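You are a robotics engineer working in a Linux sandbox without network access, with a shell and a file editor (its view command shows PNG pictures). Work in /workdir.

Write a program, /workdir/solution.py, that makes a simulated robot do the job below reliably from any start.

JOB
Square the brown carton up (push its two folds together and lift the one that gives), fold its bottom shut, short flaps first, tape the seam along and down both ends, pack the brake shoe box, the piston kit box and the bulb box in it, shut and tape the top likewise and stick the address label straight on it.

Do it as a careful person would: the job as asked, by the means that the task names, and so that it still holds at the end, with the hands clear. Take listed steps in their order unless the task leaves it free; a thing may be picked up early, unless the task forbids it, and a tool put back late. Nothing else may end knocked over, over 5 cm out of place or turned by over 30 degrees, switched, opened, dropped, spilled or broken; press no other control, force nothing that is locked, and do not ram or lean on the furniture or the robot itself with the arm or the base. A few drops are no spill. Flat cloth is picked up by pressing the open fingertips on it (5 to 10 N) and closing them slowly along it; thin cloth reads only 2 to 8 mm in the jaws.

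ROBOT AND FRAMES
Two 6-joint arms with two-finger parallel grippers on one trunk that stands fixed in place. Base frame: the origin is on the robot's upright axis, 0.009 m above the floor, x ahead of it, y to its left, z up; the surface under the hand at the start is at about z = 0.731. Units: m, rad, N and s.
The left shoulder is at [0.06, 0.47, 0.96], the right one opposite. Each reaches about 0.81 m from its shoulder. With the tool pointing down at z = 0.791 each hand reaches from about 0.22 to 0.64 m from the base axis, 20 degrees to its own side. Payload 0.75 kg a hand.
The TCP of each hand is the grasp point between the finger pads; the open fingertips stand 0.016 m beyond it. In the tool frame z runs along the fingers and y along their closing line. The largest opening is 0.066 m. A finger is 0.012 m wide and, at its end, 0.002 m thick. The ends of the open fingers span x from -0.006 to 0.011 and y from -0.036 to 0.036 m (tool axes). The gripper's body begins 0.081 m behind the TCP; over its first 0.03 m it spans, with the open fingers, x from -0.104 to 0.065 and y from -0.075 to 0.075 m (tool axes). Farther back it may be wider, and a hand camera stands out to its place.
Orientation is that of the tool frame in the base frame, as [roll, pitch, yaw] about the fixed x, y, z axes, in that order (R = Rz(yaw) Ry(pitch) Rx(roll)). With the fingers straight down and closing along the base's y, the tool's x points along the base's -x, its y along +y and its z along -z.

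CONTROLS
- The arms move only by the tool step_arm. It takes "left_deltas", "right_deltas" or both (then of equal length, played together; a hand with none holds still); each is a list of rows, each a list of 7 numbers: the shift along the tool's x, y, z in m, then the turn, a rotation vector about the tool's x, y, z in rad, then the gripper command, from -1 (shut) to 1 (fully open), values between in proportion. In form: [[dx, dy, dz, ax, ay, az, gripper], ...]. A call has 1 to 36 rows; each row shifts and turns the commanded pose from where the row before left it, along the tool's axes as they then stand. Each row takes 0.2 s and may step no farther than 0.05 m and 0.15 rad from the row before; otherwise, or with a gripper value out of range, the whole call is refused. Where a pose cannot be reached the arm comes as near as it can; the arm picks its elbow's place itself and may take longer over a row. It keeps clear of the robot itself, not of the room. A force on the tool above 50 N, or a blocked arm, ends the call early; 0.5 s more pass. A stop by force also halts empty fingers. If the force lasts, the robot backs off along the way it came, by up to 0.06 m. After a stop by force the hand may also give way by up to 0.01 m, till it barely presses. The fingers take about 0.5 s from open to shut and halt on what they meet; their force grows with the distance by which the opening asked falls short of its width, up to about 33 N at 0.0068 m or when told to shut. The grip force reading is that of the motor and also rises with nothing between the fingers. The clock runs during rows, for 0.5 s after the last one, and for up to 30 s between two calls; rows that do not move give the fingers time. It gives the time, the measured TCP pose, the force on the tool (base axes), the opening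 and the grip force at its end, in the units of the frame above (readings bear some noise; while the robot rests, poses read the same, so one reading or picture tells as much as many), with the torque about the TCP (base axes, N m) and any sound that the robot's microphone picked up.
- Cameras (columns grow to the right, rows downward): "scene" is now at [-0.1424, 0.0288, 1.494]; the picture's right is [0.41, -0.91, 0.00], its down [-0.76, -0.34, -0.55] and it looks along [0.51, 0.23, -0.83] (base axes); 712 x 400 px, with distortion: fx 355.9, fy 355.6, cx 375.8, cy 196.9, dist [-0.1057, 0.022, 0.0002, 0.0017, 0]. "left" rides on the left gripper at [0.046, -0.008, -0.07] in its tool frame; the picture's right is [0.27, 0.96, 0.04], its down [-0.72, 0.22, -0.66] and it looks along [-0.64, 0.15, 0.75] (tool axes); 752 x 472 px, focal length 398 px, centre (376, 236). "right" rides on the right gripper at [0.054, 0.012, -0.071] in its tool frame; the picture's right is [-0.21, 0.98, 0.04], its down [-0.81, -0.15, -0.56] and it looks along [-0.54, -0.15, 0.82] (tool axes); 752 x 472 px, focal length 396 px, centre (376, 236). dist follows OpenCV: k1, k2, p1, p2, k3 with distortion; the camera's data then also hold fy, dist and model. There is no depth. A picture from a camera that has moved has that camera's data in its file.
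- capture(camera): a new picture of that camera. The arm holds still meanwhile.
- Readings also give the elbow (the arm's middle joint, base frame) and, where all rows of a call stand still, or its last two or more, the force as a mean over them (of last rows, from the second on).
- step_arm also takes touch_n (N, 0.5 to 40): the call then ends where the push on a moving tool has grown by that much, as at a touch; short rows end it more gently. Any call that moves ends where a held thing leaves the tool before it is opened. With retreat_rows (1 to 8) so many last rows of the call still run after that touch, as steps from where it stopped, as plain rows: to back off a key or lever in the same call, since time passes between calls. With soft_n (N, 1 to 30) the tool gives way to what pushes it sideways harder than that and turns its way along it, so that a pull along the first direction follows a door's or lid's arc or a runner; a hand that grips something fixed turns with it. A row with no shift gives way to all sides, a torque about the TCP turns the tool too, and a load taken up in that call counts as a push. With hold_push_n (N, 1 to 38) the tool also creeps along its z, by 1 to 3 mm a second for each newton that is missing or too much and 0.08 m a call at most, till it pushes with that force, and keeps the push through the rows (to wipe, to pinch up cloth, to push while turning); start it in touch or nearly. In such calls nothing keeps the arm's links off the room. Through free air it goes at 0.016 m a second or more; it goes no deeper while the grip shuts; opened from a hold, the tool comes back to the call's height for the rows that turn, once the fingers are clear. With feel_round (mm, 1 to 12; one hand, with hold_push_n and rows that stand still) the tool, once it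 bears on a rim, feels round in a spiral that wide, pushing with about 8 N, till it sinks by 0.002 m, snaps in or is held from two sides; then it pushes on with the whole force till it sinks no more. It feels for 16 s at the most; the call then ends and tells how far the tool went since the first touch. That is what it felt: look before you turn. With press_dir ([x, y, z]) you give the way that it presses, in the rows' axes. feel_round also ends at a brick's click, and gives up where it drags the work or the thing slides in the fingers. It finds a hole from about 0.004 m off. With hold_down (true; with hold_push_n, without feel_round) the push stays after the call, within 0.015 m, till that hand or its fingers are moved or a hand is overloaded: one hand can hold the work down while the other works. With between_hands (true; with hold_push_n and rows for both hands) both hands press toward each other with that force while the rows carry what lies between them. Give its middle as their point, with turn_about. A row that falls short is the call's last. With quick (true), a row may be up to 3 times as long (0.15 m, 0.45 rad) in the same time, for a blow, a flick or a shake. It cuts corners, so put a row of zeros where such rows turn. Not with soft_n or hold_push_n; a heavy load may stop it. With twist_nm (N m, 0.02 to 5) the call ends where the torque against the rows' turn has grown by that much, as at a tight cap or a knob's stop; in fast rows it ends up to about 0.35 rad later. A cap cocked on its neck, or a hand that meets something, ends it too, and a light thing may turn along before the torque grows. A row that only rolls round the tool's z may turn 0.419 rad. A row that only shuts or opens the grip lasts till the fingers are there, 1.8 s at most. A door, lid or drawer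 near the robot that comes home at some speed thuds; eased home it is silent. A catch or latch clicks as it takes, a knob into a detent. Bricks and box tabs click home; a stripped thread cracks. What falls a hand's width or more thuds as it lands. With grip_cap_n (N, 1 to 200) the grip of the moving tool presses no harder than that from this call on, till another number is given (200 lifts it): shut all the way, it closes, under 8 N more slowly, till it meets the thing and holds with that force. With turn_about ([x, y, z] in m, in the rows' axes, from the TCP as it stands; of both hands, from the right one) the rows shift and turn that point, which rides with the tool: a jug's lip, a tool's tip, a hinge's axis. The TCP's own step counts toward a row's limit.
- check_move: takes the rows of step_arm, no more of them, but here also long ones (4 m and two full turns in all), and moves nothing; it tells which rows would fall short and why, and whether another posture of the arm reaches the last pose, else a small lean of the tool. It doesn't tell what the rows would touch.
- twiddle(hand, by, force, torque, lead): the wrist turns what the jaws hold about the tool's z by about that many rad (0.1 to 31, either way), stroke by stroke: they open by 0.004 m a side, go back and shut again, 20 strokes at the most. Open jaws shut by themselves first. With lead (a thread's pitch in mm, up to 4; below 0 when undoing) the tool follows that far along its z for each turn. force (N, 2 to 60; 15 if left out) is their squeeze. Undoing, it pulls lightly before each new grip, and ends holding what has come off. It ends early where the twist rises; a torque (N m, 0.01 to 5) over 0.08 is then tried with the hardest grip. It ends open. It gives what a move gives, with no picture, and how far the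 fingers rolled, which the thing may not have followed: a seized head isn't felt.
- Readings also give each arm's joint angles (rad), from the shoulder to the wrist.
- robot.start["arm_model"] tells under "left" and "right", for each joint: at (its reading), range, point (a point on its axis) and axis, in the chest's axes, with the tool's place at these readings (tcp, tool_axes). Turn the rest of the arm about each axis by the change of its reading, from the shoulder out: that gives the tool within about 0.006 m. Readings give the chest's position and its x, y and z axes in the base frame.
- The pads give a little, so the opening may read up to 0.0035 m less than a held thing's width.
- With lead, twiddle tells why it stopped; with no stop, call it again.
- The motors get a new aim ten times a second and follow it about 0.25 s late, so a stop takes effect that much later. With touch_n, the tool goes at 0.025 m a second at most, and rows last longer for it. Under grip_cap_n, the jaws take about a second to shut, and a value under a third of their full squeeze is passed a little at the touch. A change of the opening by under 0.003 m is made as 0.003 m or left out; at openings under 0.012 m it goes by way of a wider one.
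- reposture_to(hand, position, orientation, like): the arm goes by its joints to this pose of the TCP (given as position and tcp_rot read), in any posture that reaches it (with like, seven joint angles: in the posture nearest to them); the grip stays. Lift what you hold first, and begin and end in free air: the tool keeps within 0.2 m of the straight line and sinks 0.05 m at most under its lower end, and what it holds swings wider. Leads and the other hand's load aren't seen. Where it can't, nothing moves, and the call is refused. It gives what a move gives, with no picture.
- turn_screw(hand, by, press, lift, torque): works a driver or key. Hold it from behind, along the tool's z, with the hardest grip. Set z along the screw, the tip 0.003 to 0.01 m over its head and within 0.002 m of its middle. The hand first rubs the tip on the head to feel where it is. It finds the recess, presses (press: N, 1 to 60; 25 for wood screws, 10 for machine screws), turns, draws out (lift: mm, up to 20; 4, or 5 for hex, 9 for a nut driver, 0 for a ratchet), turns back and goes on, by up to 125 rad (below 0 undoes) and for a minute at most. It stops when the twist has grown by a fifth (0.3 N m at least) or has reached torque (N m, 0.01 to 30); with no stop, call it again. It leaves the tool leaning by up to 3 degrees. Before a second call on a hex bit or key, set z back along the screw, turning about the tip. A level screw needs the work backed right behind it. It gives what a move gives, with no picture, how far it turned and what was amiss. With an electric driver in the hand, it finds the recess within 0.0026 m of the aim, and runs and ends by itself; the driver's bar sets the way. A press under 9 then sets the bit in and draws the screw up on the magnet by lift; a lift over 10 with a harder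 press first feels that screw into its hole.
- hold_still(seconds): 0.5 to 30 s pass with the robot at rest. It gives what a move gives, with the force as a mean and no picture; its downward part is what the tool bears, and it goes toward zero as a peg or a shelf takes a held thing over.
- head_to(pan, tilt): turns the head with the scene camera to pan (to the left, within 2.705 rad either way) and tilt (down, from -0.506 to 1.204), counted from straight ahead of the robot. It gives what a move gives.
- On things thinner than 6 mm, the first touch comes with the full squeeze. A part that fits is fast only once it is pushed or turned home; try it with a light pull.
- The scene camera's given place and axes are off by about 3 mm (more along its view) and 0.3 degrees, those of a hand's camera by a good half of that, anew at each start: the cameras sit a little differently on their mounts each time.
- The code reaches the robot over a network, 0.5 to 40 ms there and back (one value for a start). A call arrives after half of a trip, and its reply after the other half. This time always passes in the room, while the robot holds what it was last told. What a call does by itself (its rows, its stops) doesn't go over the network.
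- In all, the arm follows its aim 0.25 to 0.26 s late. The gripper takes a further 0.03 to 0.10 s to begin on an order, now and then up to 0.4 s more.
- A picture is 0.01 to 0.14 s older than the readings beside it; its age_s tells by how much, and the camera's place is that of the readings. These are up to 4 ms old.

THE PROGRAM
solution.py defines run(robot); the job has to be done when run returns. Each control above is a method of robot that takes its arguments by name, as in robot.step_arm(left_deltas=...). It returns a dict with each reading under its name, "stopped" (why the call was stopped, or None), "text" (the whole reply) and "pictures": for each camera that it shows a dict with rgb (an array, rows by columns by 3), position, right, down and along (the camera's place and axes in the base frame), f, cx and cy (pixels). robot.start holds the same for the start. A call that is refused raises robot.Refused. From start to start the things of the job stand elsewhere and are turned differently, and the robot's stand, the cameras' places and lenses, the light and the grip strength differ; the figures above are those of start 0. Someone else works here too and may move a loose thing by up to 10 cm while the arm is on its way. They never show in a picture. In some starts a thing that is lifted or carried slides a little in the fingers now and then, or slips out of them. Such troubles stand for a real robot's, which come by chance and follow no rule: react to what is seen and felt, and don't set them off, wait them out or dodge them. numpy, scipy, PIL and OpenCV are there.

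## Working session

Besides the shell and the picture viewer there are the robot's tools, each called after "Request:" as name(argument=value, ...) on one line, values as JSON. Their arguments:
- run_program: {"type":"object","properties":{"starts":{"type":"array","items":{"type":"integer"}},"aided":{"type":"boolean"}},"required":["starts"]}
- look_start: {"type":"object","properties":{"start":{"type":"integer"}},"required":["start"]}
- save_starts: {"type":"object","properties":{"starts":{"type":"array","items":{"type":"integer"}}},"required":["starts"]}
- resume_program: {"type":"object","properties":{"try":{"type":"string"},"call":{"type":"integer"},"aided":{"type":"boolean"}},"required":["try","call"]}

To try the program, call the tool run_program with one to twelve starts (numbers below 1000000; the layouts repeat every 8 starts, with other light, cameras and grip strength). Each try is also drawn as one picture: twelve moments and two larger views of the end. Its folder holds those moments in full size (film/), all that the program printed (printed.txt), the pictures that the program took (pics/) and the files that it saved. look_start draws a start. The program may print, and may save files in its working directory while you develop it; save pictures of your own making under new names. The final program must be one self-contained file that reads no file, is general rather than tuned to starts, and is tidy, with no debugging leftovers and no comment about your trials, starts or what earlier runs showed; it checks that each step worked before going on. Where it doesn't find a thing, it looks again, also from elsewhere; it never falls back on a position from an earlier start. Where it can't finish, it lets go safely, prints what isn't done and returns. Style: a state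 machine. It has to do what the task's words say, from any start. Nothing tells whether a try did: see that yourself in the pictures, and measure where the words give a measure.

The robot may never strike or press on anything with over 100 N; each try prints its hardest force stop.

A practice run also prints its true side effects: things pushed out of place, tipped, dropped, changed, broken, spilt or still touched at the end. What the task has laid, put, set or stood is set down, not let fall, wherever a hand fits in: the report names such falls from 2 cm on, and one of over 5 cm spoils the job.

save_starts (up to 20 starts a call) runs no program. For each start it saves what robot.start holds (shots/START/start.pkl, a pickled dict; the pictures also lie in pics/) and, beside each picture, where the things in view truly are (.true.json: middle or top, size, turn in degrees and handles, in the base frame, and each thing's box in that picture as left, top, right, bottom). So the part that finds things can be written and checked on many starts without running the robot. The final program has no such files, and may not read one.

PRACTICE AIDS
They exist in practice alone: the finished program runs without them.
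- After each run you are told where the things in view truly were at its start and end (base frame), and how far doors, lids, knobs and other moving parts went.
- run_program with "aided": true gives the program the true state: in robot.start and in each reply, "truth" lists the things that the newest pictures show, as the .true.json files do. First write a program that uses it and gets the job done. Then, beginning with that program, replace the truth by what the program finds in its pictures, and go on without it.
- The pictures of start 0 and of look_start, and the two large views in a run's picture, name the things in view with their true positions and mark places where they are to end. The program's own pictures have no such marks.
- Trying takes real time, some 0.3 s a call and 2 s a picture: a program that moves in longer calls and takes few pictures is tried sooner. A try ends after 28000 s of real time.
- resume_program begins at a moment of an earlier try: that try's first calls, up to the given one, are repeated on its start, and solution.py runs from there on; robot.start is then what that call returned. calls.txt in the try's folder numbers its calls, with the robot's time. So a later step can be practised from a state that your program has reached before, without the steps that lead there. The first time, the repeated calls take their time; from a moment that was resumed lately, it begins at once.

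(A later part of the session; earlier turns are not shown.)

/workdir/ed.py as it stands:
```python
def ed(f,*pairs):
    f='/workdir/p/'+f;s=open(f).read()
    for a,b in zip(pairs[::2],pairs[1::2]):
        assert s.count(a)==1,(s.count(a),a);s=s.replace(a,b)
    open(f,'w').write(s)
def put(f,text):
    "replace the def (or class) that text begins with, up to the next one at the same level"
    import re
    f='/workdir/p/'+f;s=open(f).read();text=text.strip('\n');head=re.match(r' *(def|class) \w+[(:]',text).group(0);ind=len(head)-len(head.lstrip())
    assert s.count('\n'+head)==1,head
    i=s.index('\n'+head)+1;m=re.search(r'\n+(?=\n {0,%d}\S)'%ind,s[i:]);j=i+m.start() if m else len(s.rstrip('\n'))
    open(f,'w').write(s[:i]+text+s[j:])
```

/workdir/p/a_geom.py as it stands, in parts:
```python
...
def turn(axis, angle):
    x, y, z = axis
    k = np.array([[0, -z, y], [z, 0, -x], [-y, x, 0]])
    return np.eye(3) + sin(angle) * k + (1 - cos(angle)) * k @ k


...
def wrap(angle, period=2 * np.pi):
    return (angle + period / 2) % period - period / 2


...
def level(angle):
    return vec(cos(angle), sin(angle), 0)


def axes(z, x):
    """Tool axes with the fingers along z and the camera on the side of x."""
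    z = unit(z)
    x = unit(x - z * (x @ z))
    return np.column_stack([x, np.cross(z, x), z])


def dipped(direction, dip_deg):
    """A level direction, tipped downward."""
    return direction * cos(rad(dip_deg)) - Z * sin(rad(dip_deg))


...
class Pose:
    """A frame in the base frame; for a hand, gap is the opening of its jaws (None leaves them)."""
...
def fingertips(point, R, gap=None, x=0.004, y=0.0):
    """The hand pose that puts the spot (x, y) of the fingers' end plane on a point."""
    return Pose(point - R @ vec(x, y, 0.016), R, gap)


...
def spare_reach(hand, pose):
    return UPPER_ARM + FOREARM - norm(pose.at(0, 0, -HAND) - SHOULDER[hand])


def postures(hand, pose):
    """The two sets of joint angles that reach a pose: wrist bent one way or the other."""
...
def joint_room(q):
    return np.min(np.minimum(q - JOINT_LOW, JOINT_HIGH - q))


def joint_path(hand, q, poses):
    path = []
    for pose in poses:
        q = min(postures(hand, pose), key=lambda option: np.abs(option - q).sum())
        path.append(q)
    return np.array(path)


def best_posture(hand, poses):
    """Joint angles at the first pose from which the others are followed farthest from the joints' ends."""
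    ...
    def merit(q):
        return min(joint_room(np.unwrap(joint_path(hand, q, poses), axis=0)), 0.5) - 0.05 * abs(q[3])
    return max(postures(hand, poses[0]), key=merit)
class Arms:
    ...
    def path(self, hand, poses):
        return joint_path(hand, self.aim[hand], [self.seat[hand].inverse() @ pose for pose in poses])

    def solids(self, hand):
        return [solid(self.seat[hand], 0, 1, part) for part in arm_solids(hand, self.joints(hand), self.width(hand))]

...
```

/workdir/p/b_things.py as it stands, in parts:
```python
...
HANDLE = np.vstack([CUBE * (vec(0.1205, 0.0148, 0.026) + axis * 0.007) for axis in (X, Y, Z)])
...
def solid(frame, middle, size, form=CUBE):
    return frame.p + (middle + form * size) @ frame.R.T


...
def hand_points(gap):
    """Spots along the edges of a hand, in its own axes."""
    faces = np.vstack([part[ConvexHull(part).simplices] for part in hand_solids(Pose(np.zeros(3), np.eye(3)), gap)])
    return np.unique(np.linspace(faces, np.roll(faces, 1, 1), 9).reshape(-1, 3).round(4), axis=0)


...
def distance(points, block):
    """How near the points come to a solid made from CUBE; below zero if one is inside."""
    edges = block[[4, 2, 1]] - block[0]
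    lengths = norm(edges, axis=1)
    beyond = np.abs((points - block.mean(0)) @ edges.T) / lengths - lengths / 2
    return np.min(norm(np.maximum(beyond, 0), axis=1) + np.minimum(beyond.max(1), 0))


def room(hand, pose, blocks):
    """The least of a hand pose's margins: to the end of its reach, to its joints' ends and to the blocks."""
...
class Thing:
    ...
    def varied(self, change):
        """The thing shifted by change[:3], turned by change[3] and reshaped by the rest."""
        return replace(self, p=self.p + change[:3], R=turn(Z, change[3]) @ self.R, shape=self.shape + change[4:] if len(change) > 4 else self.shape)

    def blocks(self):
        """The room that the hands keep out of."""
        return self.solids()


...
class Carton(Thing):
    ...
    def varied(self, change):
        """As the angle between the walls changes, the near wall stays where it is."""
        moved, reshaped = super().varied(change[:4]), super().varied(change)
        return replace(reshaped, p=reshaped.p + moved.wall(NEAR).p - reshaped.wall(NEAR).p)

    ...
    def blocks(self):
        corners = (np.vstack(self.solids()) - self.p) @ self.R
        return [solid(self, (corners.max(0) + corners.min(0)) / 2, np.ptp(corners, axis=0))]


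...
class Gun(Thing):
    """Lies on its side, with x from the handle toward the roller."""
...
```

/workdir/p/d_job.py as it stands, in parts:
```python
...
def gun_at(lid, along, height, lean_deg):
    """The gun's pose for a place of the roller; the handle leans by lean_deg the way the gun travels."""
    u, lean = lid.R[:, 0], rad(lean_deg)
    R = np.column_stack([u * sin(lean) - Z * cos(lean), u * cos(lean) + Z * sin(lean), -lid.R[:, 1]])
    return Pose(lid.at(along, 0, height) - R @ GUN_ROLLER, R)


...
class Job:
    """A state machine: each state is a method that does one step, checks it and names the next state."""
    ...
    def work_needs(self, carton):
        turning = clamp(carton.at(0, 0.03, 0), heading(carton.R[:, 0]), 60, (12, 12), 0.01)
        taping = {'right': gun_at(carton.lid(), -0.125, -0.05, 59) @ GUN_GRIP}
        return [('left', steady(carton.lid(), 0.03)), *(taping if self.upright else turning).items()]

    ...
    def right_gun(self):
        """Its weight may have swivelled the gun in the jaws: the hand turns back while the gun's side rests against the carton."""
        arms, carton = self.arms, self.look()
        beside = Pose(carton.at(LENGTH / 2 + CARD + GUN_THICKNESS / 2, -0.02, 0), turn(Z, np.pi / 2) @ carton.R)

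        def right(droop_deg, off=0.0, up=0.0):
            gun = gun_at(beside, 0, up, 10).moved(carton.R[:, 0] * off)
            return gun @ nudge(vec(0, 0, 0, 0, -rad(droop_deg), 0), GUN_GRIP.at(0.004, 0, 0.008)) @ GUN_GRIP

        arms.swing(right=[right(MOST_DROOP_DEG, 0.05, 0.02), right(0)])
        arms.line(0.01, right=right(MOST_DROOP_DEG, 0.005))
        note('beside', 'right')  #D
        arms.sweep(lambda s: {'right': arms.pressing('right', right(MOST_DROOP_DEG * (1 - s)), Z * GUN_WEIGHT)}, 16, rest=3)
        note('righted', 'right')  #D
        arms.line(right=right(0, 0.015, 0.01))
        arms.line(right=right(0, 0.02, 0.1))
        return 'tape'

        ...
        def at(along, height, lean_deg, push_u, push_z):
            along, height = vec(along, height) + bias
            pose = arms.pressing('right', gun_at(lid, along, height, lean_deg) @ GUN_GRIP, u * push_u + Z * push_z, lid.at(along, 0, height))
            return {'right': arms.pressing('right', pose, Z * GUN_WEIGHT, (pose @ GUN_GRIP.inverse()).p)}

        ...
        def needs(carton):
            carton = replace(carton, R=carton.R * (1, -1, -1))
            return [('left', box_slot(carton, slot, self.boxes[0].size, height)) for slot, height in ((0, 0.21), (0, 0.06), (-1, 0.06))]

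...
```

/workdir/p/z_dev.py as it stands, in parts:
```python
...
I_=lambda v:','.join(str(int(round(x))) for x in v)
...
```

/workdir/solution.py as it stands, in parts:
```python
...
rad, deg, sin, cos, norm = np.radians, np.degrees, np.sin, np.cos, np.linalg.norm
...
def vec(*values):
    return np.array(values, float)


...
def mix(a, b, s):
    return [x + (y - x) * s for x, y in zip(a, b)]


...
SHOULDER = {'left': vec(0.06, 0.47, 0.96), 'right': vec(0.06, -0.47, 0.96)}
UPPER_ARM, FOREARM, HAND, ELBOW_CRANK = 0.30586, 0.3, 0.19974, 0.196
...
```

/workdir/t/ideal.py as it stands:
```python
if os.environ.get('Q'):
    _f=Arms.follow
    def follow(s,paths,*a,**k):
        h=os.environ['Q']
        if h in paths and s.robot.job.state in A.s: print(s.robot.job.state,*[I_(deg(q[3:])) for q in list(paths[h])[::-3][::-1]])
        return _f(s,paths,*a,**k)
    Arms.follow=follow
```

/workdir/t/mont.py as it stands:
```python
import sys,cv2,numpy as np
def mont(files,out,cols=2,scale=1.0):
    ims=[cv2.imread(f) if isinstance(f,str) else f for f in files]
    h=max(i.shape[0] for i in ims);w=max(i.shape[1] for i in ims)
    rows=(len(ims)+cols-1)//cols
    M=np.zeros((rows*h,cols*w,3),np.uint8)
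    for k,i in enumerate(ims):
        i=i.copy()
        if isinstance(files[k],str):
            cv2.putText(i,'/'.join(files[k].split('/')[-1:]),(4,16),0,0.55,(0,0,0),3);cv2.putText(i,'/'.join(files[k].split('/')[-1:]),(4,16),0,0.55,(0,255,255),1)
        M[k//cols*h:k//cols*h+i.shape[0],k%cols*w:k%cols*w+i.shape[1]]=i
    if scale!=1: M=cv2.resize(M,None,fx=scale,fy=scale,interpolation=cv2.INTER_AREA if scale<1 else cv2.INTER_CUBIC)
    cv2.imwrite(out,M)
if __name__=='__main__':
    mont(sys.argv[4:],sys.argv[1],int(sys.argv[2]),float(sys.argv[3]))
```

```bash
cd /workdir && cat >> t/ideal.py <<'E'
if os.environ.get('M'):
    _fp=Job.free_place
    def free_place(s,carton,place,needs):
        c=_fp(s,carton,place,needs);B=s.blocks()
        if s.state in os.environ['M']:
          for d in((0,0,0,0),(.02,0,0,0),(.04,0,0,0),(0,-.02,0,0),(0,0,0,-.05)):
            k=c.varied(vec(*d));hull,=k.blocks()
            print(s.state,d,'hull',I_([1000*min(min(distance(hull,b),distance(b,hull)) for b in B)]),*[f"{h[0]}:{room(h,p,B)*1000:.0f}/{room(h,p,[])*1000:.0f}/{spare_reach(h,p)*1000-8:.0f}" for h,p in needs(k)])
        return c
    Job.free_place=free_place
E
export OPENBLAS_NUM_THREADS=1; M=stand,shift python3 t/dry3.py 1 -k -t=-20;  M=stand python3 t/dry3.py 5 -k -t=-20; Q=left python3 t/dry3.py 1 -s square -t 0 | cut -c1-200
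```

```text
stand (0, 0, 0, 0) hull 123 l:62/62/62 l:30/30/334 r:12/59/147 l:43/43/321 r:14/82/193
stand (0.02, 0, 0, 0) hull 116 l:47/47/47 l:41/41/323 r:5/57/128 l:62/62/307 r:5/76/174
stand (0.04, 0, 0, 0) hull 110 l:31/31/31 l:53/53/311 r:4/55/109 l:55/82/292 r:5/70/155
stand (0, -0.02, 0, 0) hull 104 l:50/50/50 l:30/30/318 r:5/54/152 l:43/43/308 r:5/83/198
stand (0, 0, 0, -0.05) hull 119 l:51/51/51 l:39/39/331 r:16/64/164 l:59/60/313 r:17/86/209
shift (0, 0, 0, 0) hull 135 l:79/79/79 r:6/6/11 l:15/15/327 r:5/64/142
shift (0.02, 0, 0, 0) hull 127 l:64/64/64 r:6/6/11 l:32/32/315 r:-5/57/123
shift (0.04, 0, 0, 0) hull 118 l:48/48/48 r:5/5/10 l:49/49/302 r:-11/49/103
shift (0, -0.02, 0, 0) hull 117 l:67/67/67 r:8/8/31 l:15/15/312 r:-10/65/147
shift (0, 0, 0, -0.05) hull 133 l:69/69/69 r:-3/-3/-3 l:25/25/323 r:8/69/158
L1 t=895 views 20 (350,-40,-72) (380,-80,-86) (333,-40,-100) (355,-40,-66)
stand (0, 0, 0, 0) hull 45 l:30/30/30 l:31/31/287 r:41/41/122 l:46/46/283 r:47/73/166
stand (0.02, 0, 0, 0) hull 44 l:16/16/16 l:43/43/277 r:36/39/102 l:62/65/270 r:38/67/147
stand (0.04, 0, 0, 0) hull 46 l:1/1/1 l:55/55/266 r:34/36/83 l:44/85/256 r:35/60/127
stand (0, -0.02, 0, 0) hull 64 l:18/18/18 l:31/31/270 r:27/38/125 l:46/46/267 r:30/74/169
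stand (0, 0, 0, -0.05) hull 45 l:20/20/20 l:40/40/287 r:46/47/138 l:62/62/276 r:48/78/183
L5 t=930 views 18 (370,-85,-69) (380,-80,-86) (367,-40,-90) (405,-70,-66)
square 0,96,21 2,84,14 3,71,6 5,58,-1 6,46,-9 8,33,-16 8,28,-20
square 9,24,-21 12,19,-23 16,15,-27 17,13,-29
square 17,13,-29 17,13,-29 17,13,-29 17,13,-29
square 17,13,-29 17,13,-29 17,13,-29
square 17,14,-28 28,10,-40 52,7,-64 93,6,-105 119,8,-130 128,9,-140 136,11,-148 142,13,-153 149,16,-160 154,21,-166 157,25,-168
square 158,27,-169 160,32,-172 161,37,-174 162,42,-175 163,46,-176
square 162,47,-176 162,48,-177
square 161,46,-175 159,42,-173 157,39,-171
square 146,27,-161 79,15,-95 28,34,-46 19,50,-39
square 17,56,-31 13,66,-19 9,76,-6 5,86,6 2,96,19 0,100,24
L1 t=895 views 20 (350,-40,-72) (380,-80,-86) (333,-40,-100) (355,-40,-66)
  square: l.q6 -2@48, l.jump -12@51
  tape^: r.reach -1@45
```

```bash
cd /workdir && python3 - <<'E'
import sys;sys.path.insert(0,'/workdir')
from ed import *
ed('a_geom.py',"        q = min(postures(hand, pose), key=lambda option: np.abs(option - q).sum())\n","        q = q + min((wrap(option - q) for option in postures(hand, pose)), key=lambda change: np.abs(change).sum())\n",
"joint_room(np.unwrap(joint_path(hand, q, poses), axis=0))","joint_room(joint_path(hand, q, poses))")
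E
cat > t/ln.sh <<'E'
#!/bin/bash
n=$(grep -n "def $1(" /workdir/p/d_job.py | head -1 | cut -d: -f1); shift; for k in "$@"; do sed -n "$((n+k))p" /workdir/p/d_job.py; done
E
chmod +x t/ln.sh; t/ln.sh carry 23; t/ln.sh square 35 39 46; t/ln.sh pick_box 16 19; export OPENBLAS_NUM_THREADS=1;  python3 t/dry3.py 1 -s tip_over -v -t 10 | cut -c1-200
```

```text
        arms.line(**hands(0, 0.012))
        arms.line(0.01, left(0, 0), right(2.7, 0, 0.011), rest=2)
            arms.line(0.005, right=right(2.7, 0, off, up))
        arms.sweep(lambda s: opened(80 + 22 * s, behind=behind * s), 12)
        arms.swing(left=grip.back(0.09))
        arms.line(0.01, left=grip, rest=2)
tip_over l 50,-3,123,11,11,-30
tip_over r 17,6,100,-46,11,6
tip_over l 70,2,147,19,-55,-70 r 10,25,110,-98,-89,-15
tip_over l 69,29,141,15,-74,-63 r 14,39,111,-94,-85,-30
tip_over l 69,30,138,15,-72,-64 r 16,39,111,-92,-84,-30
tip_over l 69,30,138,15,-72,-64 r 16,39,111,-92,-84,-30
tip_over l 69,25,139,16,-68,-65 r 16,35,112,-92,-84,-27
tip_over l 35,36,110,-69,-64,63 r 10,33,115,-95,-81,62
tip_over l 35,39,109,-67,-65,60 r 10,37,115,-94,-81,59
tip_over l 35,39,109,-67,-65,60 r 10,37,115,-94,-81,59
tip_over l 33,38,111,-68,-66,59 r 8,37,115,-96,-82,59
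tip_over l 31,17,112,-80,-62,81 r 6,16,114,-100,-86,80
tip_over l 29,8,106,-55,-11,63
tip_over r 13,5,105,-60,-11,58
tip_over l 24,-11,91,0,100,24 r 24,-11,91,0,100,24
L1 t=895 views 20 (350,-40,-72) (380,-80,-86) (333,-40,-100) (355,-40,-66)
  square: r.reach 4@53
  tape: r.reach 1@45
  tip_over: l.rail-deck -8@23
  tape^: r.reach -1@45
```

```bash
cd /workdir && sed -i 's/turning = clamp(carton.at(0, 0.03, 0), heading(carton.R\[:, 0\]), 60, (12, 12), 0.01)/turning = clamp(carton.at(0, -0.03, 0), heading(carton.R[:, 0]), 60, (12, 12), 0.015)/' p/d_job.py; export OPENBLAS_NUM_THREADS=1; time python3 t/dry3.py -t 2 2>&1 | grep -v -E "hold_flaps|place_box|arccos"; ./mk2 -w 'brown carton' -t 2
```

```text
L0 t=879 views 18 (400,-55,-72) (413,-80,-75) (317,-40,-80) (415,-70,-66)
  square: r.f-gun 2@39
L1 t=890 views 20 (380,-55,-72) (380,-80,-86) (333,-40,-100) (355,-40,-66)
  square: l.q6 -2@48, l.jump -12@51
  right_gun: r.DROOP-wall -1@9, r.DROOP-flap -1@9
  pick_box^: l.f-table 1@19
  shift^: r.cam-gun -0@33
  tape^: r.reach -1@45, r.q2 0@47
L2 t=901 views 18 (400,-55,-72) (397,-80,-86) (367,-20,-90) (415,-70,-66)
L3 t=889 views 20 (400,-55,-72) (397,-53,-86) (350,-40,-100) (415,-40,-63)
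L4 t=898 views 16 (390,-85,-69) (380,-80,-86) (300,-60,-90) (405,-70,-66)
  square: r.f-gun -3@35
  shift^: r.q6 1@23
L5 t=928 views 18 (390,-70,-69) (380,-80,-86) (367,-40,-90) (405,-70,-66)
L6 t=883 views 16 (390,-70,-72) (380,-107,-86) (333,-40,-80) (415,-70,-66)
  square: l.reach 2@33, l.q2 -0@46, l.cam-bul 1@50
  tape: r.GUN-l.arm -3@45
  pick_box^: l.rail-flap -1@16
L7 t=883 views 16 (370,-100,-72) (380,-80,-86) (300,-80,-90) (415,-70,-66)
  square: l.q2 0@46
real	0m47.568s
user	1m33.814s
sys	0m0.457s
```

```bash
cd /workdir && t/ln.sh tape 45 47; sed -i 's/right(MOST_DROOP_DEG, 0.05, 0.02), right(0)/right(MOST_DROOP_DEG, 0.07, 0.04), right(0)/' p/d_job.py; export OPENBLAS_NUM_THREADS=1; python3 t/dry3.py -t 15 -s right_gun,tape,put_gun 2>&1 | grep -v -E "arccos"
```

```text
        roll(-end - 0.004, -0.015, 62, 0, 0)
        roll(-end, -0.036, 62, 5.5, 0, rest=2, feel=0)
L0 t=881 views 18 (400,-55,-72) (413,-80,-75) (317,-40,-80) (415,-70,-66)
  tape: r.GUN-l.arm 4@45, r.q2 12@47, l.reach 12@54
  tape^: l.q2 14@38, r.GUN-l.arm 5@45, r.q2 7@47, r.rail-deck 14@48, l.reach 12@54
L1 t=892 views 20 (380,-55,-72) (380,-80,-86) (333,-40,-100) (355,-40,-66)
  square: r.reach 4@53
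  right_gun: r.DROOP-wall 11@9, r.DROOP-flap 11@9
  tape: r.GUN-l.arm 4@45, r.q2 14@47
  tape^: r.q2 0@47, r.reach -1@45, r.rail-deck 4@48
L2 t=903 views 18 (400,-55,-72) (397,-80,-86) (367,-20,-90) (415,-70,-66)
  tape: r.GUN-l.arm 4@45, r.q2 12@47, l.reach 12@54
  put_gun: l.reach 15@2
  tape^: l.reach 12@54, l.q2 14@38, r.GUN-l.arm 6@45, r.q2 7@47
L3 t=890 views 20 (400,-55,-72) (397,-53,-86) (350,-40,-100) (415,-40,-63)
  square: r.reach 4@53
  tape: r.GUN-l.arm 4@45, r.q2 12@47, l.reach 12@54
  put_gun: l.reach 15@2, r.q6 13@2
  tape^: r.GUN-l.arm 4@44, r.q2 3@47, r.reach 13@45, r.rail-deck 8@48
  put_gun^: r.q6 13@3
L4 t=899 views 16 (390,-85,-69) (380,-80,-86) (300,-60,-90) (405,-70,-66)
  right_gun: r.q5 14@15
  tape: l.reach 8@54, r.GUN-l.arm 15@45
  put_gun: l.reach 11@2
  tape^: r.GUN-l.arm 4@45, r.q2 9@47, r.rail-deck 14@48
L5 t=929 views 18 (390,-70,-69) (380,-80,-86) (367,-40,-90) (405,-70,-66)
  tape: r.GUN-l.arm 11@45
  tape^: r.GUN-l.arm 5@45, r.q2 9@47, r.rail-deck 15@48
L6 t=884 views 16 (390,-70,-72) (380,-107,-86) (333,-40,-80) (415,-70,-66)
  square: l.reach 4@41
  tape: r.GUN-l.arm -3@45, l.reach 10@54
  put_gun: l.reach 13@2
  tape^: l.reach 11@54, l.q2 14@38, r.GUN-l.arm 7@45, r.q2 8@47
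L7 t=884 views 16 (370,-100,-72) (380,-80,-86) (300,-80,-90) (415,-70,-66)
  square: l.reach 9@41
  right_gun: r.q5 15@15
  tape: l.reach 7@54, r.GUN-l.arm 13@45
  put_gun: l.reach 12@2
  tape^: l.reach 12@54, l.q2 14@38, r.GUN-l.arm 6@45, r.q2 7@47
```

```bash
cd /workdir && cat > t/q1.py <<'E'
exec(open('/workdir/t/h.py').read())
def seg(P,a,b):
    t=np.clip((P-a)@(b-a)/norm(b-a)**2,0,1);return norm(P-a-t[:,None]*(b-a),axis=1).min()
end=0.1265;K=[(0,.0125,8),(-.06,.0125,25),(-.105,.0125,40),(-end-.004,.01,52),(-end-.004,-.015,62),(-end,-.054,59),(-end,-.053,35),(-end-.025,-.05,25),(-end-.04,.06,15),(0.1,.1,0)]
for al,az,dip in((-.092,112,55),(-.092,104,55),(-.092,112,62),(-.075,112,55),(-.092,104,62),(-.092,112,48)):
  o=[]
  for x,y,yaw,z in((.408,-.055,-65,.912),(.398,-.07,-65,.912),(.398,-.085,-58,.912),(.378,-.1,-65,.912),(.415,-.07,-66,.838),(.355,-.04,-66,.85)):
    lid=Pose(vec(x,y,z),turn(Z,rad(yaw)));away=lid.R@level(rad(az));H=fingertips(lid.at(al,.058,0),axes(dipped(-away,dip),np.cross(Z,away)),0)
    q=best_posture('left',[H]);el=SHOULDER['left']+turn(Z,-q[0])@turn(Y,q[1]+ELBOW_CRANK)@Z*UPPER_ARM;wr=H.at(0,0,-HAND);d=[];e=[]
    hp=solid(H,0,1,hand_points(0))
    for i,(a,b) in enumerate(zip(K,K[1:])):
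        for s in np.linspace(0,1,5):
            G=gun_at(lid,*mix(a,b,s));g=Gun(G.p,G.R);P=np.vstack([g.solids()[0],solid(G,(-.088,-.017,0),(.5,1,1),HANDLE)]);d.append((seg(P,el,wr),i));e.append(min(distance(hp,b) for b in g.blocks()))
    o.append(f"{min(d)[0]*1000:.0f}@{min(d)[1]}/{min(e)*1000:.0f}/r{spare_reach('left',H)*1000:.0f}")
  print(al,az,dip,*o)
E
OPENBLAS_NUM_THREADS=1 python3 t/q1.py
```

```text
-0.092 112 55 37@3/15/r34 45@3/15/r33 87@2/15/r49 60@3/15/r29 43@2/15/r28 72@2/15/r92
-0.092 104 55 29@3/18/r18 38@3/18/r17 84@3/18/r33 54@3/18/r13 34@3/18/r11 68@2/18/r75
-0.092 112 62 27@2/1/r33 34@2/1/r31 75@2/1/r44 49@3/1/r26 34@2/1/r29 63@2/1/r92
-0.075 112 55 28@3/15/r20 36@3/15/r18 82@3/15/r34 53@3/15/r14 33@2/15/r13 66@2/15/r77
-0.092 104 62 21@3/3/r20 30@3/3/r18 73@3/3/r30 44@3/3/r13 26@2/3/r15 60@2/3/r78
-0.092 112 48 46@3/25/r35 54@3/25/r35 98@2/25/r54 70@3/25/r32 50@2/25/r27 80@2/25/r92
```

```bash
cd /workdir && sed -i 's/^for al,az,dip in.*/for al,az,dip in((-.092,120,55),(-.098,120,55),(-.098,128,55),(-.098,112,55)):/' t/q1.py; OPENBLAS_NUM_THREADS=1 python3 t/q1.py; python3 t/v.py -r 088_start17 -i=54,55 -c 150,0,400,260 -s 1.5
```

```text
-0.092 120 55 41@2/13/r51 49@2/13/r50 88@2/13/r66 63@2/13/r46 50@2/13/r45 74@2/13/r109
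-0.098 120 55 44@2/13/r56 51@2/13/r55 90@2/13/r72 65@2/13/r52 53@2/13/r50 76@2/13/r114
-0.098 128 55 46@2/11/r73 53@2/11/r72 88@2/11/r88 66@2/11/r68 57@2/11/r68 75@2/11/r132
-0.098 112 55 40@2/15/r39 48@3/15/r38 89@2/15/r55 62@3/15/r35 46@2/15/r33 74@2/15/r97
```

View /workdir/t/a.png

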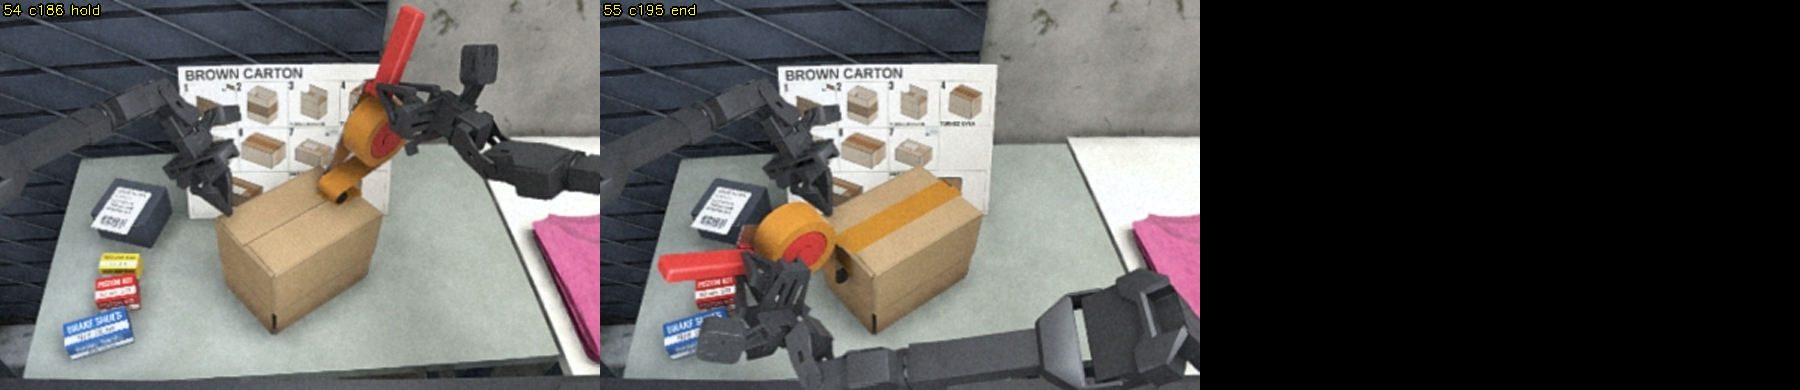

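```bash
cd /workdir && wc -l p/*.py
```

```text
  320 p/a_geom.py
  193 p/b_things.py
  317 p/c_eyes.py
  685 p/d_job.py
   63 p/z_dev.py
 1578 total
```

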